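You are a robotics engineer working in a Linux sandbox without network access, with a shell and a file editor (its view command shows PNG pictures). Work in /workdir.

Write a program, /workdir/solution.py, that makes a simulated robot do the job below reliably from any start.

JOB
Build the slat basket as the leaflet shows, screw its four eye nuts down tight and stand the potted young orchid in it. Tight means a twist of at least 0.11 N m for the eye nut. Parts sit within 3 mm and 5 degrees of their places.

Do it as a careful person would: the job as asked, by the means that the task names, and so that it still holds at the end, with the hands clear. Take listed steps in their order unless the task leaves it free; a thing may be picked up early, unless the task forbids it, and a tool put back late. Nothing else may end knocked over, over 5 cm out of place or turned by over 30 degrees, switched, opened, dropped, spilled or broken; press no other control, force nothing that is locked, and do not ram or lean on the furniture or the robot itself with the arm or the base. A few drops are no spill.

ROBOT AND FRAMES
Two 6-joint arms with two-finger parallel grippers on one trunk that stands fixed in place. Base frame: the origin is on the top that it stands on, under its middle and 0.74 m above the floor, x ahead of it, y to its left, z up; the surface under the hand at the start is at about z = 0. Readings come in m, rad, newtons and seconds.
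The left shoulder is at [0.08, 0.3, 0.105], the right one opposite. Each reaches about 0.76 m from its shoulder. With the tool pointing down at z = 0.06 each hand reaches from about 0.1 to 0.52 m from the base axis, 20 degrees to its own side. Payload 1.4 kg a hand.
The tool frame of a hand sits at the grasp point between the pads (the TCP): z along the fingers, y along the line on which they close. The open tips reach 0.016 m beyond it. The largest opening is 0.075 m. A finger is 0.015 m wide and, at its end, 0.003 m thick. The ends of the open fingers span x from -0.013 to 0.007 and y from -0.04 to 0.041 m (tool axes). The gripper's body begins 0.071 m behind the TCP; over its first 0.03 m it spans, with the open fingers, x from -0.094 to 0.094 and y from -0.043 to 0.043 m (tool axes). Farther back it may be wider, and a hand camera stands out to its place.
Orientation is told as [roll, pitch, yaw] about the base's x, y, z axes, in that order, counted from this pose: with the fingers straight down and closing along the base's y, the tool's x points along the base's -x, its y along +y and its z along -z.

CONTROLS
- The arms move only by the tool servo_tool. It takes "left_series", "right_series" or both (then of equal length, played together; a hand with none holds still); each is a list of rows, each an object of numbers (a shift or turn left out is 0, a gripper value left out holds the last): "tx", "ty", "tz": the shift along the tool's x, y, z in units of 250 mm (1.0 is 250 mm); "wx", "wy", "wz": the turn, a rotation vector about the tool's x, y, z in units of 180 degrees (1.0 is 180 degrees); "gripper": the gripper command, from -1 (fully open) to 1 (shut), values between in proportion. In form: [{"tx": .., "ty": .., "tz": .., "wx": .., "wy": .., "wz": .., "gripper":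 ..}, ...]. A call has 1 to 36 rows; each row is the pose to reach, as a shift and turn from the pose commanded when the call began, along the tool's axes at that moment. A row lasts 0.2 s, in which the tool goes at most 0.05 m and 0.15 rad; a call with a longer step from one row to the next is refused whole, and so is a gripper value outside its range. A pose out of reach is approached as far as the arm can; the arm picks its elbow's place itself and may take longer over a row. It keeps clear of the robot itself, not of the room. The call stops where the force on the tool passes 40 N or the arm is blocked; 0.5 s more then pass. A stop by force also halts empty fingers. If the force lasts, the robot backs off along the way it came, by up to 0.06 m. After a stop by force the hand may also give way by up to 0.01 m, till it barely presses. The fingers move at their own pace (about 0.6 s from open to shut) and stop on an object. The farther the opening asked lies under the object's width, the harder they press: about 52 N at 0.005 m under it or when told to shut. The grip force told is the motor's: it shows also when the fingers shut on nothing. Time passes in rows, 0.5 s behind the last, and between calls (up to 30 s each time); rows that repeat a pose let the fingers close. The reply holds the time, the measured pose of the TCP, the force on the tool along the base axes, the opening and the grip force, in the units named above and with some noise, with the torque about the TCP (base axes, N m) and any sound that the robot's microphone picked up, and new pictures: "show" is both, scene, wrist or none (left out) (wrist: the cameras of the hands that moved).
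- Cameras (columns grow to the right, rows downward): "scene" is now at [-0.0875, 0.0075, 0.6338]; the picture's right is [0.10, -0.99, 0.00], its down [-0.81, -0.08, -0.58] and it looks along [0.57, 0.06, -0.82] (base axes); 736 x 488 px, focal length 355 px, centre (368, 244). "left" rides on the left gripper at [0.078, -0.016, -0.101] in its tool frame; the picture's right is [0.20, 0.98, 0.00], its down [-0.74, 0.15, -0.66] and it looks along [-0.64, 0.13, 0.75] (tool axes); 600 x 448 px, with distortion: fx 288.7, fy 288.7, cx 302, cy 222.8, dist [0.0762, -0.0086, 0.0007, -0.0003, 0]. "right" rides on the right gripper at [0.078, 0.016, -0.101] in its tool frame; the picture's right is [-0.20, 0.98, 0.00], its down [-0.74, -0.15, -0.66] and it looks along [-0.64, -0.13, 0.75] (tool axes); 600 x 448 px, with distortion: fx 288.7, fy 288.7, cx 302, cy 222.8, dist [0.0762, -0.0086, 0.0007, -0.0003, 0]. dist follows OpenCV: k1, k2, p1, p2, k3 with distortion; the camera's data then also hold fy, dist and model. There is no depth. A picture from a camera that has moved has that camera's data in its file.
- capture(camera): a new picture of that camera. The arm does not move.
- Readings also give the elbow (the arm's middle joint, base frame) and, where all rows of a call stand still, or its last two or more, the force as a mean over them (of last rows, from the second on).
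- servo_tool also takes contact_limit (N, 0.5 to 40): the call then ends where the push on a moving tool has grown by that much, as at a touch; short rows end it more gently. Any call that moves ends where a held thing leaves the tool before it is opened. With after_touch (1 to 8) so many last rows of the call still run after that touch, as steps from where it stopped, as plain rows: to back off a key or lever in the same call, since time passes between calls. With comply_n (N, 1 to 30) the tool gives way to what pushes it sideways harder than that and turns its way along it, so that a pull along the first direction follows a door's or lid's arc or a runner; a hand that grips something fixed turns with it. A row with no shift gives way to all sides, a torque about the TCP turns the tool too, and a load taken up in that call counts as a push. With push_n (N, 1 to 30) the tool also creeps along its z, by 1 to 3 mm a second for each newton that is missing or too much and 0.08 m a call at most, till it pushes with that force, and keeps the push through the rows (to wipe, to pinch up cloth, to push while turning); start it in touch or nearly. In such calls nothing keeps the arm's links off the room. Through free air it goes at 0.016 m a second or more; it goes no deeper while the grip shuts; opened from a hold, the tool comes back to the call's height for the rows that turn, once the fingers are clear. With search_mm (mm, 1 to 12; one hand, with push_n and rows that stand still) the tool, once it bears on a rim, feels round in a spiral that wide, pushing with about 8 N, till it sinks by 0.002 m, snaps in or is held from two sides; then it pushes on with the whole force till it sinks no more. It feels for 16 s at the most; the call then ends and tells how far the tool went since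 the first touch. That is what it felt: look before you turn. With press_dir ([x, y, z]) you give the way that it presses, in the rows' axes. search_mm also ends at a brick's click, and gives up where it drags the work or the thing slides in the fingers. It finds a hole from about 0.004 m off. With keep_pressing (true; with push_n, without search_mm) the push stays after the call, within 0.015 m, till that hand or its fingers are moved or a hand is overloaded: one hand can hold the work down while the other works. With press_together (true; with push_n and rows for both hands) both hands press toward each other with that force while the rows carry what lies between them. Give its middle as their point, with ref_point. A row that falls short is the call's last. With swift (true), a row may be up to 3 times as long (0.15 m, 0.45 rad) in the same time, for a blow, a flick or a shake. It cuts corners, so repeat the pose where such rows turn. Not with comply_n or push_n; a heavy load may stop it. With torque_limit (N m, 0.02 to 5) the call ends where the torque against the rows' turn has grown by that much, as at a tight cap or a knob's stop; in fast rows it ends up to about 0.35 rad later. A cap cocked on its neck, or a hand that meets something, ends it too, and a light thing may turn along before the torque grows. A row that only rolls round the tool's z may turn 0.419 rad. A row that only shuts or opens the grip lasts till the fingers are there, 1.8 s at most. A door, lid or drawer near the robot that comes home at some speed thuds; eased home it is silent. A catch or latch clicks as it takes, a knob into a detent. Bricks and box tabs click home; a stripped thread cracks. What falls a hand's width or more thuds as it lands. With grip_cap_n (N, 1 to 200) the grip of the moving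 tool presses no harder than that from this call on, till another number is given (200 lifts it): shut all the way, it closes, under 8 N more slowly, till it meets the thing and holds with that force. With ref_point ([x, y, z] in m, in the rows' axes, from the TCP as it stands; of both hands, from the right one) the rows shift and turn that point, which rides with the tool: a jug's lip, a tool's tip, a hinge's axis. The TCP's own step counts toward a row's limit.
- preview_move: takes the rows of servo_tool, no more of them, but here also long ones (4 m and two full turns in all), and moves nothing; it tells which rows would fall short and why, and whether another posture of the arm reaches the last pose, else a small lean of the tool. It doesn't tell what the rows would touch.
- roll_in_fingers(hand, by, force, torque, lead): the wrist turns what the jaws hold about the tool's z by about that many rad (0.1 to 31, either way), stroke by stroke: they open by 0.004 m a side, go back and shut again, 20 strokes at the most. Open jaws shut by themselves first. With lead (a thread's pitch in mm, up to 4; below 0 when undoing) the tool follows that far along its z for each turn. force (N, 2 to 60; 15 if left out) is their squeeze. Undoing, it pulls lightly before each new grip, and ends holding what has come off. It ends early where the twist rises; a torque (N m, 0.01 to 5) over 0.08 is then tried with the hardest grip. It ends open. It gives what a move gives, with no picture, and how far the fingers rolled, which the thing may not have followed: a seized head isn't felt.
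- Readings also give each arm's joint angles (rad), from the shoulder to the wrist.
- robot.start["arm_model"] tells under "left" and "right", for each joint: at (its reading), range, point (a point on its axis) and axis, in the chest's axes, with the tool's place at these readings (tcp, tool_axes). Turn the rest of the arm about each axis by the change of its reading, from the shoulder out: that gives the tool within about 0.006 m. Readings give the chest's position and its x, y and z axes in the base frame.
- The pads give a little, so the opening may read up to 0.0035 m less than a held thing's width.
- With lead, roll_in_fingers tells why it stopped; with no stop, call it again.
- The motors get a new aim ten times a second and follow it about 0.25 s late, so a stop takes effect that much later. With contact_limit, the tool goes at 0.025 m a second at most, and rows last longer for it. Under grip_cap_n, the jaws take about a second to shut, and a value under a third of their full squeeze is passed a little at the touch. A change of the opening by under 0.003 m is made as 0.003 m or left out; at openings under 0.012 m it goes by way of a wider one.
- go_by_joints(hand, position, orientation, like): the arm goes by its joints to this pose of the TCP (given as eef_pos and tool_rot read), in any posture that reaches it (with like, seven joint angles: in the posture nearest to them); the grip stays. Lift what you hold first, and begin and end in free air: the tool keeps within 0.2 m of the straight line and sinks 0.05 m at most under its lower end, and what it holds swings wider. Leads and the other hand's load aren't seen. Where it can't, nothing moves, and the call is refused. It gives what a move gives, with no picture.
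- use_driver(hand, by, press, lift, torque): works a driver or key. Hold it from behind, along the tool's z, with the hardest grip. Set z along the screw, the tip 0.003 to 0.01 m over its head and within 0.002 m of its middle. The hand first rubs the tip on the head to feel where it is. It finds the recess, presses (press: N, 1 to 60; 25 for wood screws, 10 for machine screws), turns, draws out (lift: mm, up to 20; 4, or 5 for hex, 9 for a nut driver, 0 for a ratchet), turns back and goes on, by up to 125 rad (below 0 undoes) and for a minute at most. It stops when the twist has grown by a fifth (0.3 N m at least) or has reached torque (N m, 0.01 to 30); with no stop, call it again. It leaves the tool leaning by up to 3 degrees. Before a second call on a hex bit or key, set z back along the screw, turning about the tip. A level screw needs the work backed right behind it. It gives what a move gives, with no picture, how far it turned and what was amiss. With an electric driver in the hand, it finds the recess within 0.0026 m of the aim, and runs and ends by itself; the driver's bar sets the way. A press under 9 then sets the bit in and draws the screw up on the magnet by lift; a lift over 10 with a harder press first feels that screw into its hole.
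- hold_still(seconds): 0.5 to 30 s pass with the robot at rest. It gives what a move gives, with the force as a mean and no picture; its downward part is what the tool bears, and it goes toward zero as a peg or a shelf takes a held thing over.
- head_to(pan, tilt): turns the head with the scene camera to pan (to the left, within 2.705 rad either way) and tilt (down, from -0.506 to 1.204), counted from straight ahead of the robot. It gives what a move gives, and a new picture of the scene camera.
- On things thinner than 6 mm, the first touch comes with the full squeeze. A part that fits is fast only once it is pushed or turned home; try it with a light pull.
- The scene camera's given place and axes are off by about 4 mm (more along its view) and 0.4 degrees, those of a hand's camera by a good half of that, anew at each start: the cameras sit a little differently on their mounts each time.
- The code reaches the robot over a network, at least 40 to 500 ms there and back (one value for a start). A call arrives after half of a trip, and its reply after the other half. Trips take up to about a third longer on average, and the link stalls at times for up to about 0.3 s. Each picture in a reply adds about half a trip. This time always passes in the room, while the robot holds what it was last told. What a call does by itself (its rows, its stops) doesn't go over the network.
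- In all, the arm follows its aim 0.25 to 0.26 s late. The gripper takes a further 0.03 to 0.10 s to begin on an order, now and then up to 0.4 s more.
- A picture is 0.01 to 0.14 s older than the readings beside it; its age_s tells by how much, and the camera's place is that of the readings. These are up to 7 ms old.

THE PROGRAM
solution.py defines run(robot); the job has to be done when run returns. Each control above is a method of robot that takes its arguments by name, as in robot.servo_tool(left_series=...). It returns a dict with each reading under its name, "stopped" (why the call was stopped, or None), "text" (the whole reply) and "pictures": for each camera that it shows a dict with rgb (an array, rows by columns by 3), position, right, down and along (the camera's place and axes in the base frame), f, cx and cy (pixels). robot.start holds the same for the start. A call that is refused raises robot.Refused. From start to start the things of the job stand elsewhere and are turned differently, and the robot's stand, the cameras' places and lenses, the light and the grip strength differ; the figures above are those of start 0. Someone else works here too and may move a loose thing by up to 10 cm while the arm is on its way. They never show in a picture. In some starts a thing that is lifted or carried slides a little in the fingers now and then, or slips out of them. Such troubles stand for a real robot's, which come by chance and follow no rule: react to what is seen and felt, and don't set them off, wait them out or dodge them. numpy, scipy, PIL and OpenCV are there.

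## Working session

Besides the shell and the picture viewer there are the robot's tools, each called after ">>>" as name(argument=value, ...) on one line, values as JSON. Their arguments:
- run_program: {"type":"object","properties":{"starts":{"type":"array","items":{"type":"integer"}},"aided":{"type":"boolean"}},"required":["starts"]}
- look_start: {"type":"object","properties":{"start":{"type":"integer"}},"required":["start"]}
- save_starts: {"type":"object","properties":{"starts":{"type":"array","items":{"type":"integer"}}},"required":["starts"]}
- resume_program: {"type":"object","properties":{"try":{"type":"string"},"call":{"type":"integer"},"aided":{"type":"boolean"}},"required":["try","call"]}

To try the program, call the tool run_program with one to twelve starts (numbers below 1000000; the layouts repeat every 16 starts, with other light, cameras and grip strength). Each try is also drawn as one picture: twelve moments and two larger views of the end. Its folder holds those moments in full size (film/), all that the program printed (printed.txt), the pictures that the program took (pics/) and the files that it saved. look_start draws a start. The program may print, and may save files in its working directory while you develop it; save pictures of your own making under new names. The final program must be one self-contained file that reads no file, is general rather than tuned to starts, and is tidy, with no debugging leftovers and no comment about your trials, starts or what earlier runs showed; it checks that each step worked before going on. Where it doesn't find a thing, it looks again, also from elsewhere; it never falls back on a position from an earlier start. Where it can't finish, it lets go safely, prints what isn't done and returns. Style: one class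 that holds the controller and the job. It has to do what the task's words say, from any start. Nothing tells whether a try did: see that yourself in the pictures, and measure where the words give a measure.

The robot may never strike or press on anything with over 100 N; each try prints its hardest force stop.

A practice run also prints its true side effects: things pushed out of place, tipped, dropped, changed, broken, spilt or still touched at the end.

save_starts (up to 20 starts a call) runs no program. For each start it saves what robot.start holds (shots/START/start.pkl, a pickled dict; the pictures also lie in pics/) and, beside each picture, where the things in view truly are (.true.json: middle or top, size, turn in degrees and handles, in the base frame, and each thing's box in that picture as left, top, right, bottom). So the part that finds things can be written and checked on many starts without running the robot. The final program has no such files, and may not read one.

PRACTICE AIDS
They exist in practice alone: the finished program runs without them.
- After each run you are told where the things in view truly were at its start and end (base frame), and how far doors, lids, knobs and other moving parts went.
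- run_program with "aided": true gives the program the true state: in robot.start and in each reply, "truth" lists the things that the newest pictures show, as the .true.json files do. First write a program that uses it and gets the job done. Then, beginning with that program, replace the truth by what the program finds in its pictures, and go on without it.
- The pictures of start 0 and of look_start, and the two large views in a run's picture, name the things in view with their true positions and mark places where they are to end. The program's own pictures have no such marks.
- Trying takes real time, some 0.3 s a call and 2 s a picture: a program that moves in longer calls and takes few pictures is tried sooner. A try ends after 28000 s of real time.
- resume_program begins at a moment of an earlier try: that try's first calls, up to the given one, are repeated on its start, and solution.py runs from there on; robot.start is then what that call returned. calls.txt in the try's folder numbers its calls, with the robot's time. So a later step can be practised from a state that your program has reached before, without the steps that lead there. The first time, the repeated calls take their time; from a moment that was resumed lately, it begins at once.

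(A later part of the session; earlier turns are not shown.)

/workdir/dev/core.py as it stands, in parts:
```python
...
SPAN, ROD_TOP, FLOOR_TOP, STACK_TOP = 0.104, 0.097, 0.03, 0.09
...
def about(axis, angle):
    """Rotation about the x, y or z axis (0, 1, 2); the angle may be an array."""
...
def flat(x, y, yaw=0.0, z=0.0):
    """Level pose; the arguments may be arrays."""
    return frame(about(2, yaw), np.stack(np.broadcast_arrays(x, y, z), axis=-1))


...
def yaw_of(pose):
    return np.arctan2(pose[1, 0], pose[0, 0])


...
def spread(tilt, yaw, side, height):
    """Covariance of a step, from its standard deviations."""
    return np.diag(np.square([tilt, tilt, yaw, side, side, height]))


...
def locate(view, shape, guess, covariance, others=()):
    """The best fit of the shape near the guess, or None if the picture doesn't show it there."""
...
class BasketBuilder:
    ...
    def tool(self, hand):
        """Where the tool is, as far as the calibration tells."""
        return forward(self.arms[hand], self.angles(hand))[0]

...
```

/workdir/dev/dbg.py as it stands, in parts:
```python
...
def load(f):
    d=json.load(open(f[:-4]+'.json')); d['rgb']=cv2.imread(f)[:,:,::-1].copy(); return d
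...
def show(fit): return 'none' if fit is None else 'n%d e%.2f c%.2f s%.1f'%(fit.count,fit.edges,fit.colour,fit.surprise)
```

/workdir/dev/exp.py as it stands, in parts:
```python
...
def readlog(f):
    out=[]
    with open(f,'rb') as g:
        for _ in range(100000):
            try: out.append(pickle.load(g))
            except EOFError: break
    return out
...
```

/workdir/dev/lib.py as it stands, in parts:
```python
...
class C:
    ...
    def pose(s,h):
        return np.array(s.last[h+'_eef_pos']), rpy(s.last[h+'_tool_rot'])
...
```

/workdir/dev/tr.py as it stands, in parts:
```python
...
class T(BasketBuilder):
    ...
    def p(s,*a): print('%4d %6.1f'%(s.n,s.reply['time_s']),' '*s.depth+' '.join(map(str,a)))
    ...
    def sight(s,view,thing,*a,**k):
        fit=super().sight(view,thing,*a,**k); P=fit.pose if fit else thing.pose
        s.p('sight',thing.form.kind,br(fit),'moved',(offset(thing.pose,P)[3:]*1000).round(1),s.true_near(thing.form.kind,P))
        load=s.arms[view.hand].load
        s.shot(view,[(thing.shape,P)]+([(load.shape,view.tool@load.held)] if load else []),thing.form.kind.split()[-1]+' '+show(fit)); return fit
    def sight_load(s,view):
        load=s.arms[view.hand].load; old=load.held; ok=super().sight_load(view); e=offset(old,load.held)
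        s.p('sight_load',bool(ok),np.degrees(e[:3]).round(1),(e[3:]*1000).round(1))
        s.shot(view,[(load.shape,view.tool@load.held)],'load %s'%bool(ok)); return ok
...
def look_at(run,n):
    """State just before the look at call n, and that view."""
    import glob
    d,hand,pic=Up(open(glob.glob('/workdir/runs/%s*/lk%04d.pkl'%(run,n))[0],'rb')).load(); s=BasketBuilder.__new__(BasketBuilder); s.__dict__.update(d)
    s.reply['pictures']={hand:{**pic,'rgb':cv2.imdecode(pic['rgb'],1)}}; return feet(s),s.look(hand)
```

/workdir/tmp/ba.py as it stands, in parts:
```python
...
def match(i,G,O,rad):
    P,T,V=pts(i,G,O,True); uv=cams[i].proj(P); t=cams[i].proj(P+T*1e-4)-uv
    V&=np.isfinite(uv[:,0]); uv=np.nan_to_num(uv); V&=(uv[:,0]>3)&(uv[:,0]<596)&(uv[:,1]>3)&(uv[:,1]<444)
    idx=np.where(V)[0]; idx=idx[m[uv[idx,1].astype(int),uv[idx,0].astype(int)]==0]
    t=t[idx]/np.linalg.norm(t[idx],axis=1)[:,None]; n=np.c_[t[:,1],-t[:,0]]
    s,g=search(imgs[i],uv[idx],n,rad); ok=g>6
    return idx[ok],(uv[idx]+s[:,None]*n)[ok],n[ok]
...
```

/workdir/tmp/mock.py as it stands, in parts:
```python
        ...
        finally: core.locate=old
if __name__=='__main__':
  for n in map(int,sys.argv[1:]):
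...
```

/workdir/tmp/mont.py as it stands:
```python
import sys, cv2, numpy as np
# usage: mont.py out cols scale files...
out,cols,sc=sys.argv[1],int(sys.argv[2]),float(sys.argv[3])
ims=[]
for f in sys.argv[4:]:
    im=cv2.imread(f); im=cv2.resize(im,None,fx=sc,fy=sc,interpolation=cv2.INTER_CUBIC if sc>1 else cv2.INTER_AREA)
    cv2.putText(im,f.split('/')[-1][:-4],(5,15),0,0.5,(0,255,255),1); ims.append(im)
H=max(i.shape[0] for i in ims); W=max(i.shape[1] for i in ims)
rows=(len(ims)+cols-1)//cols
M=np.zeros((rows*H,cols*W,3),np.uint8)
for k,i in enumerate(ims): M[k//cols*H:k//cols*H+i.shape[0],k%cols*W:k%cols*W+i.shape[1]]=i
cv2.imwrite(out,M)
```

View /workdir/tmp/a.png

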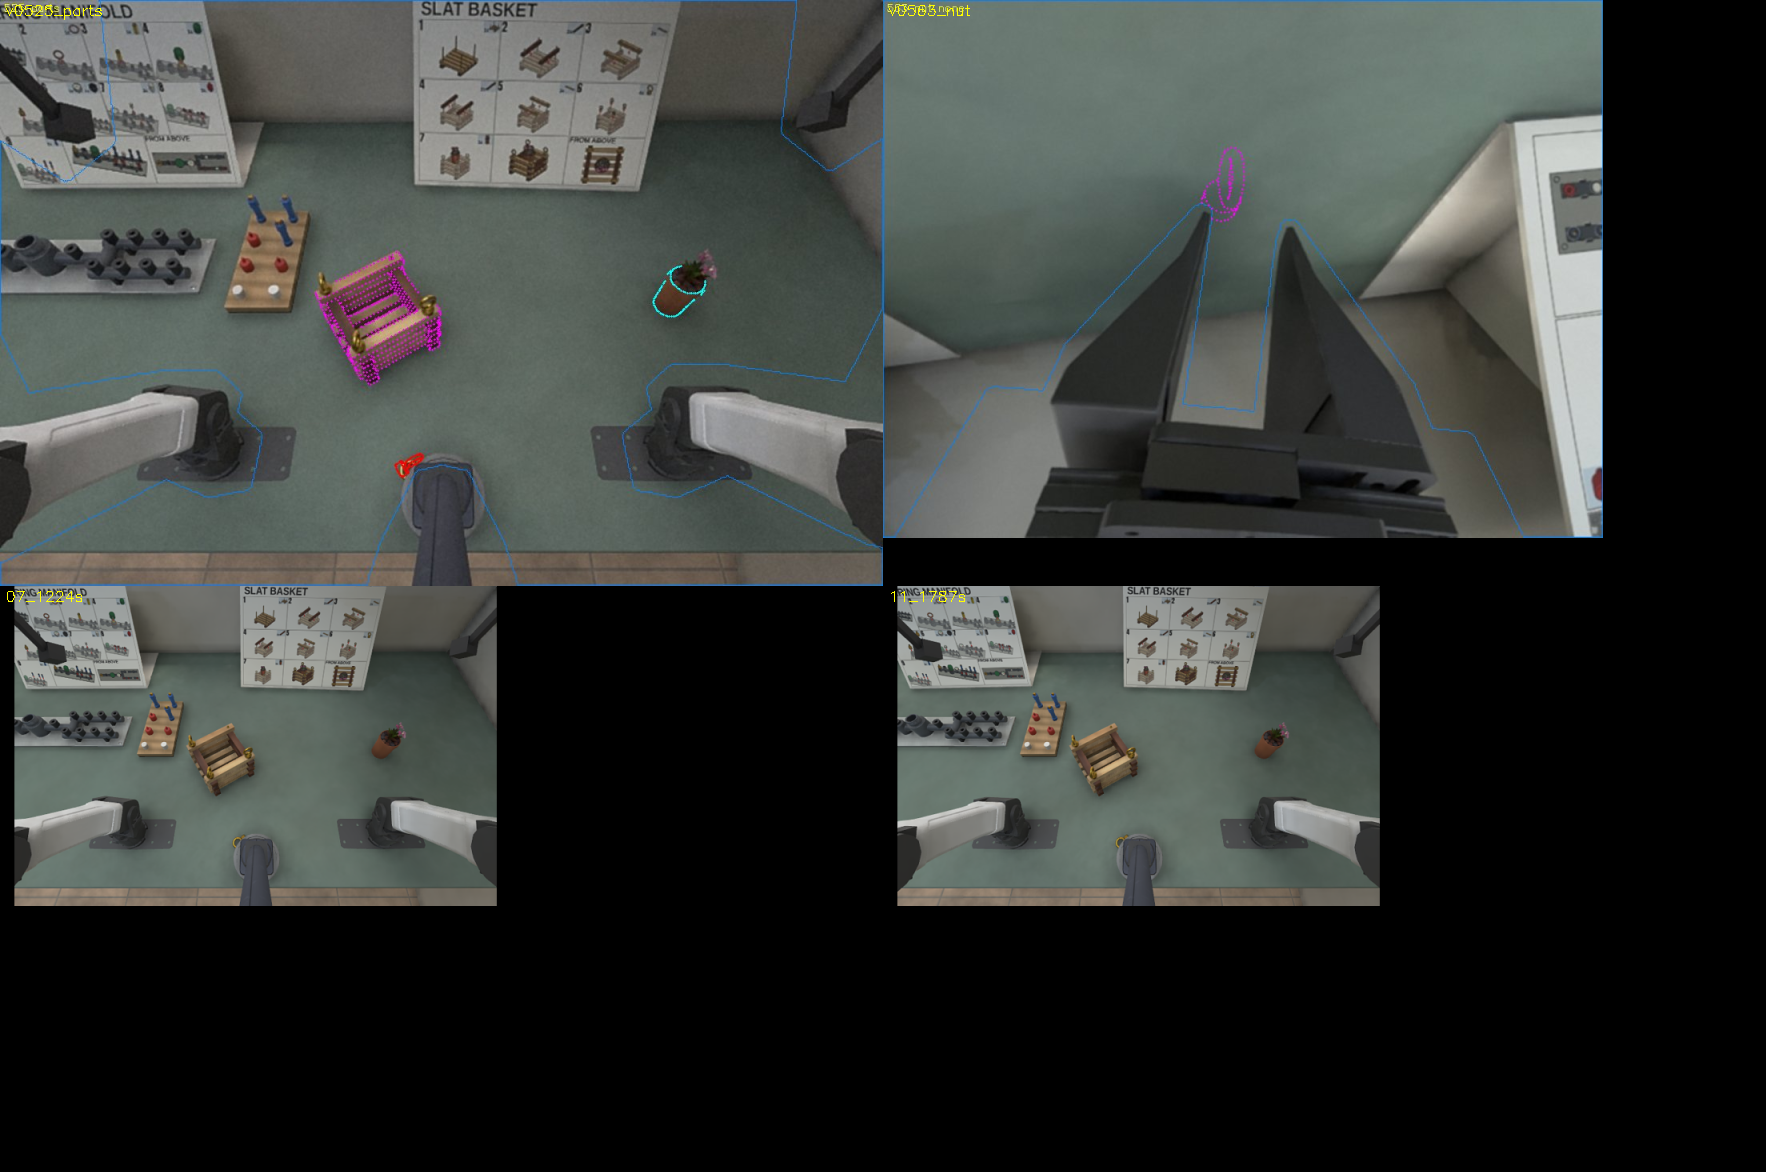

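```bash
cd /workdir; for s in 60 61 62 63 64 65 66 67 68 69 71; do f=runs/042_start$s/out.txt; echo "== $s"; awk '/> stand_orchid/{p=1} p' $f | grep -e 'sight floor' -e '< lower' -e 'stand_orch' -e 'sight_load' -e '!!' | cut -c1-150 | head -24; done 2>/dev/null | head -230
```

```text
== 60
 501 1267.4  > stand_orchid right None (-0.0,0.0,30.0 y30 t0)
 502 1273.1    sight_load True [-0.1  0.7  0. ] [-0.1 -0.2  1.2]
 502 1273.1    sight floor n183 e0.83 c0.91 s4.6(193.6,64.9,0.4 y104 t0) moved [-4.2  1.4  0.4] TRUE d(-12.4,1.9) z49.0 yaw-76 tilt0
 503 1276.1    sight_load True [ 0.   0.1 -0. ] [ 0.1 -0.   0. ]
 503 1276.1    sight floor n195 e0.87 c0.89 s5.8(193.1,65.0,0.6 y104 t1) moved [-0.5  0.1  0.6] TRUE d(-12.9,2.0) z49.0 yaw-76 tilt0
 504 1278.1    sight_load True [-0. -0. -0.] [ 0.  0. -0.]
 504 1278.1    sight floor n196 e0.86 c0.88 s5.2(192.9,65.2,0.6 y104 t1) moved [-0.2  0.2  0.6] TRUE d(-13.1,2.2) z49.0 yaw-76 tilt0
 509 1286.1   < lower 0.0027 cpu 0.0
 510 1286.1   sight_load True [-0. -0.  0.] [-0.1 -0.2 -0.4]
 510 1286.1   sight floor n250 e0.69 c0.87 s4.6(191.9,63.7,1.1 y105 t0) moved [-1.  -1.5  1.1] TRUE d(-14.1,0.7) z49.0 yaw-76 tilt0
 514 1292.4   < lower 0.0022 cpu 0.0
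 515 1292.4   sight_load True [0.1 0.7 0. ] [ 0.5 -0.3 -0. ]
 515 1292.4   sight floor n274 e0.72 c0.88 s4.4(192.2,63.5,1.1 y104 t0) moved [-0.8 -1.6  1.1] TRUE d(-13.8,0.5) z49.0 yaw-76 tilt0
 520 1299.3   < lower 0.0022 cpu 0.0
 521 1299.3   sight_load True [-0.  -0.1 -0. ] [-0.1  0.  -0. ]
 521 1299.3   sight floor n271 e0.72 c0.88 s5.0(192.8,63.3,1.0 y104 t0) moved [-0.1 -1.9  1. ] TRUE d(-13.2,0.3) z49.0 yaw-76 tilt0
 523 1303.2   sight floor n237 e0.76 c0.92 s4.6(192.2,63.7,1.3 y104 t0) moved [-0.7 -1.5  1.3] TRUE d(-13.8,0.7) z49.0 yaw-76 tilt0
== 61
 600 1511.5  > stand_orchid right None (0.0,-0.0,30.0 y165 t0)
 601 1516.0    sight_load True [-0.  -0.1  0. ] [ 0.   0.1 -0.4]
 601 1516.0    sight floor n227 e0.89 c0.93 s2.6(196.9,85.9,0.9 y-86 t0) moved [1.  0.7 0.9] TRUE d(-4.1,-1.1) z49.0 yaw94 tilt0
 607 1525.4   < lower 0.0023 cpu 0.0
 608 1525.4   sight_load True [ 0.2 -0.9 -0. ] [-0.2 -0.  -1.5]
 608 1525.4   sight floor n219 e0.72 c0.89 s3.0(193.5,84.3,1.1 y-86 t0) moved [-3.4 -1.6  1.1] TRUE d(-7.5,-2.7) z49.0 yaw94 tilt0
 613 1533.0   < lower 0.0024 cpu 0.0
 614 1533.0   sight_load True [ 0.2 -0.6  0. ] [-0.8 -0.2 -0. ]
 614 1533.0   sight floor n221 e0.77 c0.88 s3.5(194.2,84.1,1.0 y-87 t0) moved [-2.7 -1.8  1. ] TRUE d(-6.8,-2.9) z49.0 yaw94 tilt0
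 618 1539.7   < lower 0.0025 cpu 0.0
 619 1539.7   sight_load True [-0.   0.2 -0. ] [ 0.3  0.1 -0.1]
 619 1539.7   sight floor n228 e0.74 c0.89 s3.3(193.4,84.5,0.9 y-86 t0) moved [-3.5 -1.4  0.9] TRUE d(-7.6,-2.5) z49.0 yaw94 tilt0
 623 1546.2   < lower 0.0024 cpu 0.0
 624 1546.2   sight_load True [ 0.1 -0.1  0. ] [-0.2 -0.1  0.1]
 624 1546.2   sight floor n238 e0.77 c0.89 s3.5(193.0,84.5,1.0 y-86 t0) moved [-3.9 -1.4  1. ] TRUE d(-8.0,-2.5) z49.0 yaw94 tilt0
 626 1550.6   sight floor n236 e0.77 c0.90 s2.1(194.6,84.5,1.0 y-87 t0) moved [-2.3 -1.4  1. ] TRUE d(-6.4,-2.5) z49.0 yaw94 tilt0
== 62
 495 1208.2  > stand_orchid right None (0.0,0.0,30.0 y-135 t0)
 496 1212.1    sight_load True [-0.1  0.2  0. ] [ 0.2  0.1 -0. ]
 496 1212.1    sight floor n246 e0.83 c0.94 s3.0(222.8,50.1,1.7 y98 t0) moved [-0.1  1.4  1.7] TRUE d(1.8,2.1) z49.0 yaw-82 tilt0
 500 1219.2   < lower 0.0015 cpu 0.0
 501 1219.2   sight_load True [ 0.1 -0.4 -0. ] [ 1.3  0.4 -3.3]
 501 1219.2   sight floor n226 e0.75 c0.89 s4.0(222.0,50.1,1.6 y99 t0) moved [-0.8 -0.   1.6] TRUE d(1.0,2.1) z49.0 yaw-82 tilt0
 506 1226.3   < lower 0.0020 cpu 0.0
 507 1226.3   sight_load True [ 0.2 -0.3  0. ] [-0.7 -0.5  0.7]
 507 1226.3   sight floor n222 e0.73 c0.90 s5.1(221.4,50.5,1.7 y99 t0) moved [-1.4  0.3  1.7] TRUE d(0.4,2.5) z49.0 yaw-82 tilt0
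 510 1231.4   < lower 0.0019 cpu 0.0
 511 1231.4   sight_load True [-0.1 -0.1 -0. ] [-0.2  0.2  0.1]
 511 1231.4   sight floor n226 e0.74 c0.91 s5.5(220.8,50.7,1.5 y99 t0) moved [-2.   0.6  1.5] TRUE d(-0.2,2.7) z49.0 yaw-82 tilt0
 515 1237.2   < lower 0.0017 cpu 0.0
 516 1237.2   sight_load True [0.  0.1 0. ] [ 0.3  0.  -0.3]
 516 1237.2   sight floor n231 e0.75 c0.92 s6.5(221.1,50.5,1.5 y99 t0) moved [-1.7  0.4  1.5] TRUE d(0.1,2.5) z49.0 yaw-82 tilt0
 522 1244.8   < lower 0.0020 cpu 0.0
 523 1244.8   sight_load True [ 0.1 -0.1  0. ] [-0.4 -0.2  0.3]
 523 1244.8   sight floor n234 e0.77 c0.92 s5.0(222.0,50.2,1.5 y99 t0) moved [-0.8  0.   1.5] TRUE d(1.0,2.2) z49.0 yaw-82 tilt0
 525 1248.6   sight floor n233 e0.70 c0.91 s7.1(222.3,50.1,1.6 y98 t1) moved [-0.5 -0.   1.6] TRUE d(1.3,2.1) z49.0 yaw-82 tilt0
== 63
 477 1127.8  > stand_orchid right None (0.0,-0.0,30.0 y-120 t0)
 478 1131.2    sight_load True [ 0. -0. -0.] [ 0.2  0.1 -0.4]
 478 1131.2    sight floor n144 e0.85 c0.85 s1.4(254.9,-22.6,0.0 y98 t0) moved [-1.3 -1.5  0. ] TRUE d(-3.1,-1.6) z49.0 yaw-82 tilt0
 484 1139.3   < lower 0.0020 cpu 0.0
 485 1139.3   sight_load True [-0.2 -0.2  0. ] [ 0.2  0.2 -1.1]
 485 1139.3   sight floor n203 e0.55 c0.87 s0.3(254.8,-21.9,0.1 y98 t0) moved [-0.1  0.8  0.1] TRUE d(-3.2,-0.9) z49.0 yaw-82 tilt0
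 491 1146.9   < lower 0.0021 cpu 0.0
 492 1146.9   sight_load True [ 0.2 -0.4  0. ] [-1.1 -0.1  0.8]
 492 1146.9   sight floor n215 e0.58 c0.88 s1.1(255.0,-22.5,0.3 y98 t0) moved [0.1 0.1 0.3] TRUE d(-3.0,-1.5) z49.0 yaw-82 tilt0
 494 1150.8   sight floor n189 e0.75 c0.89 s0.4(254.6,-22.4,0.2 y98 t0) moved [-0.3  0.3  0.2] TRUE d(-3.4,-1.4) z49.0 yaw-82 tilt0
 495 1152.9   sight floor n146 e0.82 c0.91 s0.3(254.1,-22.3,-0.1 y98 t0) moved [-0.8  0.3 -0.1] TRUE d(-3.9,-1.3) z49.0 yaw-82 tilt0
 496 1155.0   sight floor n95 e0.81 c0.93 s0.9(253.9,-22.5,-0.1 y98 t0) moved [-1.   0.2 -0.1] TRUE d(-4.1,-1.5) z49.0 yaw-82 tilt0
 500 1163.1    < lower -0.0002 cpu 0.0
 502 1166.5   sight_load True [ 0.3  0.  -0. ] [0.6 1.3 0.3]
 502 1166.5  > stand_orchid right None (0.0,0.0,30.0 y-75 t0)
 503 1169.4    sight_load True [-0.   0.5  0. ] [-0.1 -0.1  1. ]
 503 1169.4    sight floor n215 e0.87 c0.89 s0.9(255.2,-23.2,0.1 y98 t0) moved [ 0.3 -0.6  0.1] TRUE d(-2.8,-2.2) z49.0 yaw-82 tilt0
 507 1175.6   < lower 0.0018 cpu 0.0
 508 1175.6   sight_load True [ 0.  -0.3 -0. ] [ 0.   0.1 -1. ]
 508 1175.6   sight floor n207 e0.65 c0.90 s1.0(253.6,-21.9,0.7 y98 t0) moved [-1.6  1.3  0.7] TRUE d(-4.4,-0.9) z49.0 yaw-82 tilt0
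 512 1180.9   < lower 0.0018 cpu 0.0
 513 1180.9   sight_load True [ 0.1 -0.  -0. ] [ 0.1 -0.  -0.2]
 513 1180.9   sight floor n202 e0.66 c0.88 s0.6(253.9,-22.5,0.5 y98 t0) moved [-1.3  0.7  0.5] TRUE d(-4.1,-1.5) z49.0 yaw-82 tilt0
 518 1187.1   < lower 0.0019 cpu 0.0
== 64
 531 1344.0  > stand_orchid right None (0.0,-0.0,30.0 y-165 t0)
 532 1347.5    sight_load True [-0. -0.  0.] [ 0.1  0.  -0.1]
 532 1347.5    sight floor n142 e0.95 c0.80 s5.6(216.0,122.0,1.4 y-177 t1) moved [ 1.7 -0.8  1.4] TRUE d(1.0,-7.0) z49.0 yaw3 tilt0
 533 1349.6    sight_load True [ 0. -0. -0.] [-0. -0.  0.]
 533 1349.6    sight floor n140 e0.93 c0.83 s5.1(216.7,122.0,1.1 y-177 t1) moved [ 0.7 -0.   1.1] TRUE d(1.7,-7.0) z49.0 yaw3 tilt0
 534 1351.6    sight_load True [ 0. -0.  0.] [-0. -0. -0.]
 534 1351.6    sight floor n130 e0.91 c0.82 s4.0(216.6,121.3,0.9 y-177 t0) moved [-0.2 -0.7  0.9] TRUE d(1.6,-7.7) z49.0 yaw3 tilt0
 539 1359.4   < lower 0.0035 cpu 0.0
 540 1359.4   sight_load True [-0.1 -1.2  0. ] [-0.6  0.4 -1. ]
 540 1359.4   sight floor n193 e0.60 c0.88 s5.8(213.6,120.2,2.4 y-177 t0) moved [-3.  -1.2  2.4] TRUE d(-1.4,-8.8) z49.0 yaw3 tilt0
 546 1367.7   < lower 0.0038 cpu 0.0
 547 1367.7   sight_load True [-0.2 -0.  -0. ] [-0.2 -0.   0.3]
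 547 1367.7   sight floor n208 e0.59 c0.89 s5.3(212.6,120.8,2.2 y-177 t0) moved [-4.  -0.6  2.2] TRUE d(-2.4,-8.2) z49.0 yaw3 tilt0
 553 1376.2   < lower 0.0031 cpu 0.0
 554 1376.2   sight_load True [ 0.1  0.4 -0. ] [ 0.8  0.2 -0.5]
 554 1376.2   sight floor n218 e0.62 c0.89 s4.8(213.2,120.5,2.1 y-177 t0) moved [-3.4 -0.8  2.1] TRUE d(-1.8,-8.5) z49.0 yaw3 tilt0
 558 1382.3   < lower 0.0035 cpu 0.0
 559 1382.3   sight_load True [-0.5 -0.5 -0. ] [-2.5 -0.9  2.3]
 559 1382.3   sight floor n216 e0.61 c0.88 s5.4(213.0,120.6,2.3 y-177 t0) moved [-3.6 -0.7  2.3] TRUE d(-2.0,-8.4) z49.0 yaw3 tilt0
 564 1389.6   < lower 0.0036 cpu 0.0
 565 1389.6   sight_load True [0.8 0.5 0. ] [ 2.8  0.9 -2.5]
 565 1389.6   sight floor n221 e0.67 c0.90 s6.3(212.1,120.5,2.4 y-177 t0) moved [-4.4 -0.8  2.4] TRUE d(-2.9,-8.5) z49.0 yaw3 tilt0
 567 1393.7   sight floor n196 e0.65 c0.87 s5.5(213.7,120.2,2.3 y-177 t0) moved [-2.9 -1.1  2.3] TRUE d(-1.3,-8.8) z49.0 yaw3 tilt0
 568 1396.1   sight floor n149 e0.83 c0.89 s3.3(214.4,121.8,0.9 y-177 t0) moved [-2.2  0.4  0.9] TRUE d(-0.6,-7.2) z49.0 yaw3 tilt0
== 65
 522 1200.5  > stand_orchid right None (-0.0,-0.0,30.0 y-75 t0)
 523 1203.6    sight_load True [-0.1  0.4  0. ] [0.2 0.  0.3]
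 523 1203.6    sight floor n161 e0.89 c0.91 s1.4(215.2,94.9,1.2 y105 t0) moved [0.6 0.9 1.2] TRUE d(5.2,-1.1) z49.0 yaw105 tilt0
 524 1205.8    sight_load True [ 0.  -0.1 -0. ] [-0.   0.  -0.2]
 524 1205.8    sight floor n162 e0.91 c0.92 s1.0(214.1,95.1,0.9 y105 t0) moved [-1.1  0.2  0.9] TRUE d(4.1,-0.9) z49.0 yaw105 tilt0
 525 1207.9    sight_load True [ 0.  0. -0.] [-0. -0.  0.]
 525 1207.9    sight floor n162 e0.90 c0.92 s1.2(213.3,95.0,0.9 y105 t0) moved [-0.8 -0.1  0.9] TRUE d(3.3,-1.0) z49.0 yaw105 tilt0
 531 1216.1   < lower 0.0011 cpu 0.0
 532 1216.1   sight_load True [ 0.7 -1.  -0. ] [ 0.1  0.  -1.8]
 532 1216.1   sight floor n244 e0.71 c0.88 s0.9(213.5,93.8,0.7 y105 t0) moved [ 0.2 -1.2  0.7] TRUE d(3.5,-2.2) z49.0 yaw105 tilt0
 534 1219.6   sight floor n217 e0.70 c0.89 s1.1(213.1,94.0,0.8 y105 t0) moved [-0.2 -1.   0.8] TRUE d(3.1,-2.0) z49.0 yaw105 tilt0
== 66
 556 1222.6  > stand_orchid right None (0.0,0.0,30.0 y15 t0)
 557 1227.6    sight_load True [-0.2  0.6  0. ] [ 0.  -0.1  1. ]
 557 1227.6    sight floor n142 e0.81 c0.85 s1.4(212.3,-28.9,0.6 y90 t0) moved [-0.6  1.2  0.6] TRUE d(-1.7,4.1) z49.0 yaw90 tilt0
 558 1230.3    sight_load True [ 0. -0. -0.] [-0.1 -0.  -0. ]
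 558 1230.3    sight floor n150 e0.80 c0.83 s2.4(212.0,-28.7,1.0 y90 t0) moved [-0.3  0.1  1. ] TRUE d(-2.0,4.3) z49.0 yaw90 tilt0
 559 1232.1    sight_load True [-0.  0.  0.] [0.  0.  0.1]
 559 1232.1    sight floor n149 e0.79 c0.83 s2.3(211.7,-28.5,0.9 y90 t0) moved [-0.3  0.2  0.9] TRUE d(-2.3,4.5) z49.0 yaw90 tilt0
 564 1239.5   < lower 0.0015 cpu 0.0
 565 1239.5   sight_load True [-0.6  3.2  0. ] [-0.4 -0.9 -0.3]
 565 1239.5   sight floor n236 e0.60 c0.93 s5.7(211.1,-28.3,0.9 y90 t1) moved [-0.6  0.2  0.9] TRUE d(-2.9,4.7) z49.0 yaw90 tilt0
 571 1246.8   < lower 0.0016 cpu 0.0
 572 1246.8   sight_load True [ 1.1 -3.7 -0. ] [ 0.2  0.6 -0.9]
 572 1246.8   sight floor n265 e0.64 c0.93 s4.7(212.0,-28.7,0.8 y90 t0) moved [ 0.3 -0.2  0.8] TRUE d(-2.0,4.3) z49.0 yaw90 tilt0
 576 1252.0   < lower 0.0019 cpu 0.0
 577 1252.0   sight_load True [ 0.2 -0.   0. ] [ 0.  -0.1 -0. ]
 577 1252.0   sight floor n245 e0.55 c0.92 s3.8(211.2,-28.4,1.2 y90 t0) moved [-0.5  0.1  1.2] TRUE d(-2.8,4.6) z49.0 yaw90 tilt0
 579 1255.4   sight floor n216 e0.71 c0.93 s5.3(210.7,-28.4,1.0 y90 t0) moved [-1.   0.1  1. ] TRUE d(-3.3,4.6) z49.0 yaw90 tilt0
== 67
 518 1192.8  > stand_orchid right None (0.0,-0.0,30.0 y-60 t0)
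 519 1196.4    sight_load True [-0.   0.2  0. ] [0.2 0.  0.2]
 519 1196.4    sight floor n212 e0.91 c0.89 s1.1(201.5,-95.1,1.0 y62 t0) moved [-2.6 -0.9  1. ] TRUE d(5.5,-6.1) z49.0 yaw62 tilt0
 524 1203.9   < lower 0.0010 cpu 0.0
 525 1203.9   sight_load True [-0.  -0.4 -0. ] [-0.2  0.  -0.5]
 525 1203.9   sight floor n226 e0.81 c0.90 s1.6(199.1,-93.4,0.9 y62 t0) moved [-2.4  1.7  0.9] TRUE d(3.1,-4.4) z49.0 yaw62 tilt0
 528 1209.2   < lower 0.0007 cpu 0.0
 529 1209.2   sight_load True [ 0.1 -1.   0. ] [-0.7  0.  -1.1]
 529 1209.2   sight floor n225 e0.80 c0.88 s1.4(199.6,-93.8,0.9 y62 t0) moved [-1.9  1.3  0.9] TRUE d(3.6,-4.8) z49.0 yaw62 tilt0
 534 1215.8   < lower 0.0009 cpu 0.0
 535 1215.8   sight_load True [-0.1  0.5 -0. ] [0.4 0.  0.4]
 535 1215.8   sight floor n218 e0.78 c0.90 s1.5(199.4,-93.7,1.0 y62 t0) moved [-2.1  1.3  1. ] TRUE d(3.4,-4.7) z49.0 yaw62 tilt0
 537 1219.3   sight floor n228 e0.83 c0.90 s1.4(200.3,-94.8,1.1 y62 t0) moved [-1.2  0.3  1.1] TRUE d(4.3,-5.8) z49.0 yaw62 tilt0
== 68
 499 1261.9  > stand_orchid right None (0.0,0.0,30.0 y-45 t0)
 500 1265.6    sight_load True [ 0.  0. -0.] [ 0.  -0.   0.1]
 500 1265.6    sight floor n137 e0.87 c0.82 s3.1(234.1,0.9,-0.5 y95 t0) moved [ 0.9 -4.1 -0.5] TRUE d(0.1,-4.1) z49.0 yaw-86 tilt0
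 501 1267.7    sight_load True [-0. -0.  0.] [ 0.   0.  -0.1]
 501 1267.7    sight floor n149 e0.83 c0.83 s4.3(233.7,0.1,0.5 y94 t0) moved [-0.4 -0.8  0.5] TRUE d(-0.3,-4.9) z49.0 yaw-86 tilt0
 505 1275.0   < lower 0.0019 cpu 0.0
 506 1275.0   sight_load True [ 0.1 -0.3 -0. ] [ 0.   0.  -1.2]
 506 1275.0   sight floor n225 e0.69 c0.83 s1.1(231.2,-0.3,0.6 y94 t0) moved [-2.5 -0.4  0.6] TRUE d(-2.8,-5.3) z49.0 yaw-86 tilt0
 512 1283.6   < lower 0.0018 cpu 0.0
 513 1283.6   sight_load True [0.1 0.1 0. ] [-0.3 -0.3  0.5]
 513 1283.6   sight floor n240 e0.66 c0.82 s1.5(230.9,0.2,0.7 y94 t0) moved [-2.8  0.1  0.7] TRUE d(-3.1,-4.8) z49.0 yaw-86 tilt0
 517 1290.7   < lower 0.0021 cpu 0.0
 518 1290.7   sight_load True [ 0.1 -0.3 -0. ] [ 0.1  0.2 -0.4]
 518 1290.7   sight floor n243 e0.68 c0.83 s1.4(231.3,-0.1,0.6 y94 t0) moved [-2.4 -0.2  0.6] TRUE d(-2.7,-5.1) z49.0 yaw-86 tilt0
 520 1295.1   sight floor n218 e0.72 c0.84 s0.9(230.9,0.3,0.5 y94 t0) moved [-2.8  0.2  0.5] TRUE d(-3.1,-4.7) z49.0 yaw-86 tilt0
== 69
 474 1220.6  > stand_orchid right None (0.0,-0.0,30.0 y-45 t0)
 475 1224.9    sight_load True [-0.1  0.7  0. ] [ 0.2 -0.   1. ]
 475 1224.9    sight floor n172 e0.79 c0.84 s0.2(216.2,-11.2,0.3 y89 t0) moved [1.  0.  0.3] TRUE d(3.2,3.8) z49.0 yaw-91 tilt0
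 476 1227.4    sight_load True [-0.  -0.1  0. ] [-0.1  0.  -0.1]
 476 1227.4    sight floor n172 e0.77 c0.86 s0.4(216.2,-11.1,0.2 y89 t0) moved [0.  0.1 0.2] TRUE d(3.2,3.9) z49.0 yaw-91 tilt0
 479 1233.2   < lower 0.0004 cpu 0.0
 480 1233.2   sight_load True [ 0.6 -1.6 -0. ] [-0.1  0.2 -2.5]
 480 1233.2   sight floor n245 e0.63 c0.83 s2.3(214.1,-11.0,0.4 y89 t0) moved [-2.1  0.1  0.4] TRUE d(1.1,4.0) z49.0 yaw-91 tilt0
 482 1237.3   sight floor n225 e0.67 c0.86 s1.4(214.0,-10.8,0.5 y89 t0) moved [-2.3  0.3  0.5] TRUE d(1.0,4.2) z49.0 yaw-91 tilt0
== 71
 556 1399.4  > stand_orchid left None (0.0,-0.0,30.0 y-90 t0)
 557 1402.7    sight_load True [0.1 0.5 0. ] [ 0.2 -0.1  0.5]
 557 1402.7    sight floor n189 e0.81 c0.89 s1.2(268.9,107.6,-1.2 y127 t0) moved [ 0.  -1.1 -1.2] TRUE d(6.9,-3.4) z49.0 yaw127 tilt0
 558 1405.4    sight_load True [0.1 0.3 0. ] [0.  0.  0.4]
 558 1405.4    sight floor n191 e0.89 c0.89 s0.7(269.3,107.8,-0.9 y127 t0) moved [ 0.4  0.3 -0.9] TRUE d(7.3,-3.2) z49.0 yaw127 tilt0
 559 1408.0    sight_load True [0.  0.1 0. ] [-0.   0.   0.1]
 559 1408.0    sight floor n188 e0.85 c0.90 s0.4(269.3,108.0,-0.7 y127 t0) moved [-0.   0.2 -0.7] TRUE d(7.3,-3.0) z49.0 yaw127 tilt0
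 565 1417.4   < lower 0.0031 cpu 0.0
 566 1417.4   sight_load True [-0.2  1.2  0. ] [ 2.   0.1 -2.2]
 566 1417.4   sight floor n184 e0.62 c0.87 s2.5(267.2,106.6,0.3 y127 t0) moved [-2.1 -1.4  0.3] TRUE d(5.2,-4.4) z49.0 yaw127 tilt0
 571 1425.2   < lower 0.0036 cpu 0.0
 572 1425.2   sight_load True [-0.3 -1.5  0. ] [-1.4  0.1 -0.3]
 572 1425.2   sight floor n185 e0.61 c0.86 s1.9(267.1,107.1,0.7 y128 t0) moved [-2.2 -0.9  0.7] TRUE d(5.1,-3.9) z49.0 yaw127 tilt0
 577 1432.2   < lower 0.0033 cpu 0.0
 578 1432.2   sight_load True [-0.   0.2 -0. ] [ 0.4 -0.  -0.1]
 578 1432.2   sight floor n179 e0.59 c0.88 s1.8(267.1,107.0,0.6 y128 t0) moved [-2.2 -1.   0.6] TRUE d(5.1,-4.0) z49.0 yaw127 tilt0
 580 1436.6   sight floor n168 e0.78 c0.89 s0.1(268.7,107.7,-0.1 y127 t0) moved [-0.6 -0.3 -0.1] TRUE d(6.7,-3.3) z49.0 yaw127 tilt0
```

```bash
cd /workdir; cat tmp/pot.py; cat tmp/fin.py; cat dev/dbg.py | head -60; ls runs/042_start65 | grep -e '^v053' -e '^lk053'
```

```text
import sys,glob,re; sys.path.insert(0,'/workdir/dev')
from tr import *
for d in sorted(sum((glob.glob('/workdir/runs/%s*'%a) for a in sys.argv[1:]),[])):
    L={e[0]:e for e in readlog(d+'/log.pkl')}; lines=open(d+'/out.txt').read().split('\n')
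    for i,l in enumerate(lines):
        m=re.search(r'> stand_orchid (\w+)',l)
        if not m: continue
        h=m.group(1); rest=[]
        for x in lines[i+1:]:
            if re.match(r' *\d+ +[\d.]+ > ',x): break
            rest.append(x)
        if any('!!' in x for x in rest): continue
        n=int([x for x in rest if 'sight floor' in x][-1].split()[0]); n0=int([x for x in rest if '< compare' in x][-1].split()[0])
        s,v=look_at(os.path.basename(d),n); pot=s.parts[-1]; fb=s.sight(v,s.basket,0.002,0.02)
        fit=locate(v,pot.shape,fb.pose@flat(0,0,0,FLOOR_TOP),spread(0.004,0.001,0.003,0.0005),[(s.basket.shape,fb.pose)])
        A=about(2,yaw_of(v.tool))[:2,:2]
        def tru(k):
            T=L[k][3]['truth']; f=[t for t in T if 'floor' in t['name']][0]; p=[t for t in T if 'orchid' in t['name']][0]
            return (1000*np.subtract(p['centre'],f['centre'])[:2]@A).round(1),p['tilt']
        print(d[-2:],n,h[0],'tilt %.0f'%np.degrees(np.arccos(-v.tool[2,2])),'true before release',*tru(n-2),'after',*tru(n),'measured',fit and ((fit.pose-fb.pose)[:2,3]@A*1000).round(1),fit and show(fit),'Fz',L[n-2][3][h+'_force'])
import sys,glob,re; sys.path.insert(0,'/workdir/dev')
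from exp import readlog
import numpy as np
for d in sorted(sum((glob.glob('/workdir/runs/%s*'%a) for a in sys.argv[1:]),[])):
    L=readlog(d+'/log.pkl'); T={}
    for e in L[-12:]:
        for t in e[3].get('truth') or []:
            if 'floor' in t['name'] or 'orchid' in t['name']: T[t['name']]=t
    f=[t for k,t in T.items() if 'floor' in k][0]; p=[t for k,t in T.items() if 'orchid' in k][0]
    dd=(np.array(p['centre'])-f['centre'])*1000
    print(d[-11:],dd.round(1),'%.1f'%np.hypot(*dd[:2]),p['tilt'],f['tilt'])
import os; os.environ.setdefault('OMP_NUM_THREADS','1'); os.environ.setdefault('OPENBLAS_NUM_THREADS','1')
from core import *
import json, pickle
np.set_printoptions(suppress=True,linewidth=170,precision=4)
def load(f):
    d=json.load(open(f[:-4]+'.json')); d['rgb']=cv2.imread(f)[:,:,::-1].copy(); return d
def draw(view,items,scale=2,box=None,text=None):
    im=cv2.resize(np.clip(view.rgb[:,:,::-1],0,255).astype(np.uint8),None,fx=scale,fy=scale,interpolation=cv2.INTER_CUBIC)
    cs,_=cv2.findContours(cv2.resize(view.open,None,fx=scale,fy=scale,interpolation=cv2.INTER_NEAREST),cv2.RETR_LIST,cv2.CHAIN_APPROX_SIMPLE); cv2.drawContours(im,cs,-1,(255,128,0),1)
    for k,(shape,pose) in enumerate(items):
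        P=place(pose,outline(shape,place(inv(pose),view.pose[:3,3]))[0])
        if len(P)==0: continue
        P=P[in_sight(view,P)] 
        for u in project(view,P): cv2.circle(im,tuple(np.round((u+0.5)*scale-0.5).astype(int)),1,[(255,0,255),(255,255,0),(0,0,255)][k%3],-1)
    if box is not None:
        x,y,w,h=[int(v*scale) for v in box]; im=cv2.copyMakeBorder(im,h,h,w,w,0)[y+h:y+2*h,x+w:x+2*w].copy()
    if text: cv2.putText(im,text,(4,14),0,0.45,(0,255,255),1)
    return im
def grid(ims,cols,out='/workdir/tmp/o.png'):
    H=max(i.shape[0] for i in ims); W=max(i.shape[1] for i in ims); M=np.zeros(((len(ims)+cols-1)//cols*H,cols*W,3),np.uint8)
    for k,i in enumerate(ims): M[k//cols*H:k//cols*H+i.shape[0],k%cols*W:k%cols*W+i.shape[1]]=i
    cv2.imwrite(out,M)
def show(fit): return 'none' if fit is None else 'n%d e%.2f c%.2f s%.1f'%(fit.count,fit.edges,fit.colour,fit.surprise)
lk0532.pkl
lk0534.pkl
v0532_floor.jpg
v0532_load.jpg
v0534_floor.jpg
```

```bash
cd /workdir; cat > tmp/pot2.py <<'E'
import sys,glob,re; sys.path.insert(0,'/workdir/dev')
from tr import *
from multiprocessing import Pool
def one(d):
    out=[]
    L={e[0]:e for e in readlog(d+'/log.pkl')}; lines=open(d+'/out.txt').read().split('\n')
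    idx=[i for i,l in enumerate(lines) if '> stand_orchid' in l]
    if not idx: return out
    ns=[int(x.split()[0]) for x in lines[idx[0]:] if re.match(r' *\d+ +[\d.]+   sight floor',x)]
    for n in ns:
        try: s,v=look_at(os.path.basename(d),n)
        except Exception as e: continue
        arm=s.arms[v.hand]; A=about(2,yaw_of(v.tool))[:2,:2]
        T=L[n][3]['truth']; f=[t for t in T if 'floor' in t['name']][0]; p=[t for t in T if 'orchid' in t['name']][0]
        tr=(1000*np.subtract(p['centre'],f['centre'])[:2]@A).round(1)
        if p['centre'][2]>0.095: continue
        if arm.load:
            ok=s.sight_load(v); fb=s.sight(v,s.basket,0.002,0.02)
            if not fb: out.append('%s %d nobasket'%(d[-2:],n)); continue
            P=v.tool@arm.load.held; txt='held'
        else:
            fb=s.sight(v,s.basket,0.002,0.02); pot=s.parts[-1]
            if not fb: out.append('%s %d nobasket'%(d[-2:],n)); continue
            fit=locate(v,pot.shape,fb.pose@flat(0,0,0,FLOOR_TOP),spread(0.004,0.001,0.003,0.0005),[(s.basket.shape,fb.pose)])
            if not fit: out.append('%s %d nopot'%(d[-2:],n)); continue
            P=fit.pose; txt='free '+show(fit)
        m=((P-fb.pose)[:2,3]@A*1000).round(1); Q=inv(fb.pose)@P
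        out.append('%s %d %s z%.0f tilt%.0f true %s t%.0f meas %s err %s  z%.1f t%.1f  %s | %s'%(d[-2:],n,v.hand[0],1000*v.tool[2,3],np.degrees(np.arccos(-v.tool[2,2])),tr,p['tilt'],m,(m-tr).round(1),1000*Q[2,3],np.degrees(np.arccos(Q[2,2])),txt,show(fb)))
    return out
if __name__=='__main__':
    D=sorted(sum((glob.glob('/workdir/runs/%s*'%a) for a in sys.argv[1:]),[]))
    with Pool(4) as p:
        for o in p.map(one,D): print('\n'.join(o))
E
nproc; python3 tmp/pot2.py 042; python3 tmp/mont.py tmp/a.png 2 1 runs/042_start65/v0532_floor.jpg runs/042_start65/v0534_floor.jpg
```

```text
2
60 510 r z99 tilt30 true [-1.5  1.7] t1 meas [-3.4  2.4] err [-1.9  0.7]  z31.7 t0.6  held | n250 e0.69 c0.87 s4.6
60 515 r z99 tilt29 true [ 3.4 -1.1] t0 meas [ 2.4 -0.4] err [-1.   0.7]  z31.2 t0.7  held | n274 e0.72 c0.88 s4.4
60 521 r z99 tilt29 true [ 1.2 -0.7] t0 meas [ 0.1 -0.3] err [-1.1  0.4]  z31.2 t0.5  held | n271 e0.72 c0.88 s5.0
60 523 r z127 tilt30 true [ 1.2 -0.7] t0 meas [ 1.  -0.8] err [-0.2 -0.1]  z31.6 t0.2  free n72 e0.78 c0.86 s10.6 | n237 e0.76 c0.92 s4.6
61 608 r z103 tilt19 true [-3.1  1.8] t0 meas [-2.2  1.6] err [ 0.9 -0.2]  z33.6 t1.4  held | n219 e0.72 c0.89 s3.0
61 614 r z103 tilt18 true [0.4 1.3] t0 meas [0.7 1.9] err [0.3 0.6]  z34.0 t1.7  held | n221 e0.77 c0.88 s3.5
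61 619 r z103 tilt18 true [-2.2 -0. ] t0 meas [-1.   0.6] err [1.2 0.6]  z33.9 t1.7  held | n228 e0.74 c0.89 s3.3
61 624 r z103 tilt18 true [-0.4 -1.3] t0 meas [-0.2 -0.8] err [0.2 0.5]  z33.9 t1.8  held | n238 e0.77 c0.89 s3.5
61 626 r z129 tilt19 true [-0.4 -1.3] t0 meas [ 0.6 -1.2] err [1.  0.1]  z31.6 t0.0  free n76 e0.76 c0.86 s10.1 | n236 e0.77 c0.90 s2.1
62 501 r z100 tilt19 true [0.6 1.3] t0 meas [2.4 1.3] err [1.8 0. ]  z34.3 t0.8  held | n226 e0.75 c0.89 s4.0
62 507 r z100 tilt18 true [-2.6  1.1] t1 meas [-0.4  1.7] err [2.2 0.6]  z34.0 t0.9  held | n222 e0.73 c0.90 s5.1
62 511 r z100 tilt19 true [-2.6  1.1] t0 meas [-1.4  1.1] err [1.2 0. ]  z34.0 t1.5  held | n226 e0.74 c0.91 s5.5
62 516 r z100 tilt19 true [-0.9 -0.4] t1 meas [ 1.  -0.4] err [1.9 0. ]  z34.1 t1.3  held | n231 e0.75 c0.92 s6.5
62 523 r z100 tilt19 true [-1.9 -0.7] t0 meas [-0.8 -0.7] err [1.1 0. ]  z34.0 t1.4  held | n234 e0.77 c0.92 s5.0
62 525 r z127 tilt19 true [-1.9 -0.7] t0 meas [-0.7 -0.5] err [1.2 0.2]  z31.8 t0.1  free n79 e0.80 c0.90 s14.2 | n233 e0.70 c0.91 s7.1
63 485 r z99 tilt29 true [-1.4  0.2] t1 meas [-1.5  1. ] err [-0.1  0.8]  z32.7 t0.7  held | n203 e0.55 c0.87 s0.3
63 492 r z99 tilt29 true [ 2. -1.] t1 meas [ 0.6 -0.3] err [-1.4  0.7]  z32.6 t0.9  held | n215 e0.58 c0.88 s1.1
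63 494 r z126 tilt29 true [ 2. -1.] t0 meas [2.7 0.1] err [0.7 1.1]  z32.0 t0.1  free n65 e0.95 c0.80 s16.4 | n189 e0.75 c0.89 s0.4
63 495 r z158 tilt28 true [ 2. -1.] t0 meas [2.5 0.4] err [0.5 1.4]  z31.8 t0.1  free n68 e0.84 c0.90 s13.9 | n146 e0.82 c0.91 s0.3
63 496 r z188 tilt28 true [ 2. -1.] t0 meas [1.8 0.5] err [-0.2  1.5]  z31.1 t0.0  free n50 e0.80 c0.90 s4.9 | n95 e0.81 c0.93 s0.9
63 508 r z101 tilt19 true [-0.6  0.8] t0 meas [-1.1  1.1] err [-0.5  0.3]  z32.2 t0.7  held | n207 e0.65 c0.90 s1.0
63 513 r z101 tilt19 true [ 0.6 -0.8] t0 meas [1.  0.2] err [0.4 1. ]  z32.4 t0.5  held | n202 e0.66 c0.88 s0.6
63 519 r z101 tilt19 true [0.8 0.6] t1 meas [0.1 0.4] err [-0.7 -0.2]  z32.3 t0.2  held | n207 e0.70 c0.89 s0.5
63 521 r z129 tilt19 true [0.8 0.6] t0 meas [1.1 0.5] err [ 0.3 -0.1]  z31.8 t0.1  free n74 e0.82 c0.86 s13.6 | n215 e0.69 c0.91 s0.6
64 540 r z101 tilt29 true [-2.7  3.1] t0 meas [-2.3  3.4] err [0.4 0.3]  z33.3 t1.5  held | n193 e0.60 c0.88 s5.8
64 547 r z101 tilt29 true [-1.8  1.3] t0 meas [-1.9  0.8] err [-0.1 -0.5]  z33.3 t2.0  held | n208 e0.59 c0.89 s5.3
64 554 r z101 tilt29 true [1.8 0.9] t0 meas [1.8 0.8] err [ 0.  -0.1]  z33.1 t1.3  held | n218 e0.62 c0.89 s4.8
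64 559 r z101 tilt29 true [0. 0.] t0 meas [-2.4  0.3] err [-2.4  0.3]  z32.5 t1.9  held | n216 e0.61 c0.88 s5.4
64 565 r z101 tilt29 true [1.8 0.9] t0 meas [ 2.5 -0.1] err [ 0.7 -1. ]  z33.3 t1.2  held | n221 e0.67 c0.90 s6.3
64 567 r z127 tilt29 true [2.2 0. ] t0 meas [1.9 0.5] err [-0.3  0.5]  z31.7 t0.2  free n65 e0.75 c0.71 s12.5 | n196 e0.65 c0.87 s5.5
64 568 r z159 tilt29 true [2.2 0. ] t0 meas [2.7 0. ] err [0.5 0. ]  z31.6 t0.2  free n68 e0.76 c0.80 s12.4 | n149 e0.83 c0.89 s3.3
64 569 r z188 tilt29 true [2.2 0. ] t0 meas [2.  0.1] err [-0.2  0.1]  z30.7 t0.1  free n50 e0.58 c0.85 s2.7 | n91 e0.87 c0.89 s1.3
64 581 r z103 tilt29 true [-2.7  3.1] t0 meas [-2.2  2.6] err [ 0.5 -0.5]  z33.6 t1.6  held | n201 e0.60 c0.86 s5.2
64 588 r z103 tilt29 true [-1.4  2.7] t0 meas [-1.5  3. ] err [-0.1  0.3]  z33.4 t1.6  held | n207 e0.62 c0.88 s5.7
64 593 r z102 tilt29 true [0. 0.] t0 meas [-0.5  0.5] err [-0.5  0.5]  z33.1 t1.8  held | n219 e0.62 c0.89 s5.5
64 595 r z130 tilt30 true [0. 0.] t0 meas [0.3 0.8] err [0.3 0.8]  z31.4 t0.2  free n66 e0.79 c0.68 s8.7 | n188 e0.66 c0.87 s5.5
65 532 r z101 tilt29 true [-3.2  0.2] t0 meas [-0.9  0.1] err [ 2.3 -0.1]  z33.3 t1.3  held | n244 e0.71 c0.88 s0.9
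65 534 r z128 tilt29 true [-3.2  0.2] t0 meas [-1.6  0.2] err [1.6 0. ]  z31.9 t0.1  free n81 e0.91 c0.83 s14.7 | n217 e0.70 c0.89 s1.1
66 565 r z102 tilt29 true [-2.4  2.1] t0 meas [-3.1  2.9] err [-0.7  0.8]  z31.8 t2.9  held | n236 e0.60 c0.93 s5.7
66 572 r z102 tilt29 true [ 1.9 -1.2] t1 meas [ 2.6 -0.8] err [0.7 0.4]  z32.7 t0.7  held | n265 e0.64 c0.93 s4.7
66 577 r z102 tilt28 true [-0.9 -0.5] t1 meas [-0.   0.4] err [0.9 0.9]  z32.5 t0.7  held | n245 e0.55 c0.92 s3.8
66 579 r z129 tilt28 true [ 0.5 -0.9] t0 meas [ 1.  -0.6] err [0.5 0.3]  z31.7 t0.1  free n77 e0.82 c0.79 s12.2 | n216 e0.71 c0.93 s5.3
67 525 r z101 tilt18 true [-1.4  0.4] t0 meas [-1.2  0.9] err [0.2 0.5]  z31.7 t0.4  held | n226 e0.81 c0.90 s1.6
67 529 r z101 tilt19 true [1.8 0.9] t0 meas [1.2 1.3] err [-0.6  0.4]  z33.0 t1.5  held | n225 e0.80 c0.88 s1.4
67 535 r z101 tilt18 true [-0.9 -0.5] t1 meas [ 0.3 -0.3] err [1.2 0.2]  z32.5 t0.7  held | n218 e0.78 c0.90 s1.5
67 537 r z130 tilt19 true [0. 0.] t0 meas [ 0.2 -0.2] err [ 0.2 -0.2]  z31.1 t0.3  free n90 e0.87 c0.89 s5.8 | n228 e0.83 c0.90 s1.4
68 506 r z101 tilt29 true [-1.3  2.7] t0 meas [-2.2  3.2] err [-0.9  0.5]  z32.8 t0.9  held | n225 e0.69 c0.83 s1.1
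68 513 r z101 tilt29 true [0.9 0.4] t0 meas [-0.1  1.2] err [-1.   0.8]  z32.5 t0.9  held | n240 e0.66 c0.82 s1.5
68 518 r z101 tilt29 true [ 1.3 -0.5] t1 meas [0.9 0.3] err [-0.4  0.8]  z33.0 t0.7  held | n243 e0.68 c0.83 s1.4
68 520 r z129 tilt29 true [ 1.3 -0.5] t0 meas [1.2 0.1] err [-0.1  0.6]  z31.7 t0.1  free n74 e0.84 c0.72 s11.8 | n218 e0.72 c0.84 s0.9
69 480 r z100 tilt30 true [0.9 0.5] t1 meas [-0.6  0.4] err [-1.5 -0.1]  z32.8 t2.2  held | n245 e0.63 c0.83 s2.3
69 482 r z128 tilt30 true [-0.5  0.9] t0 meas [-0.7  0.1] err [-0.2 -0.8]  z31.6 t0.1  free n73 e0.81 c0.81 s10.6 | n225 e0.67 c0.86 s1.4

71 566 l z98 tilt30 true [ 0.3 -3.6] t1 meas [ 0.9 -3.4] err [0.6 0.2]  z32.2 t0.6  held | n184 e0.62 c0.87 s2.5
71 572 l z99 tilt29 true [ 1.4 -0.2] t1 meas [ 1.6 -0.2] err [0.2 0. ]  z33.2 t0.5  held | n185 e0.61 c0.86 s1.9
71 578 l z99 tilt29 true [-0.8 -0.6] t1 meas [-0.5 -0.7] err [ 0.3 -0.1]  z33.0 t0.7  held | n179 e0.59 c0.88 s1.8
71 580 l z125 tilt29 true [-0.8 -0.6] t0 meas [ 0.  -0.2] err [0.8 0.4]  z32.1 t0.2  free n100 e0.86 c0.85 s18.2 | n168 e0.78 c0.89 s0.1
```

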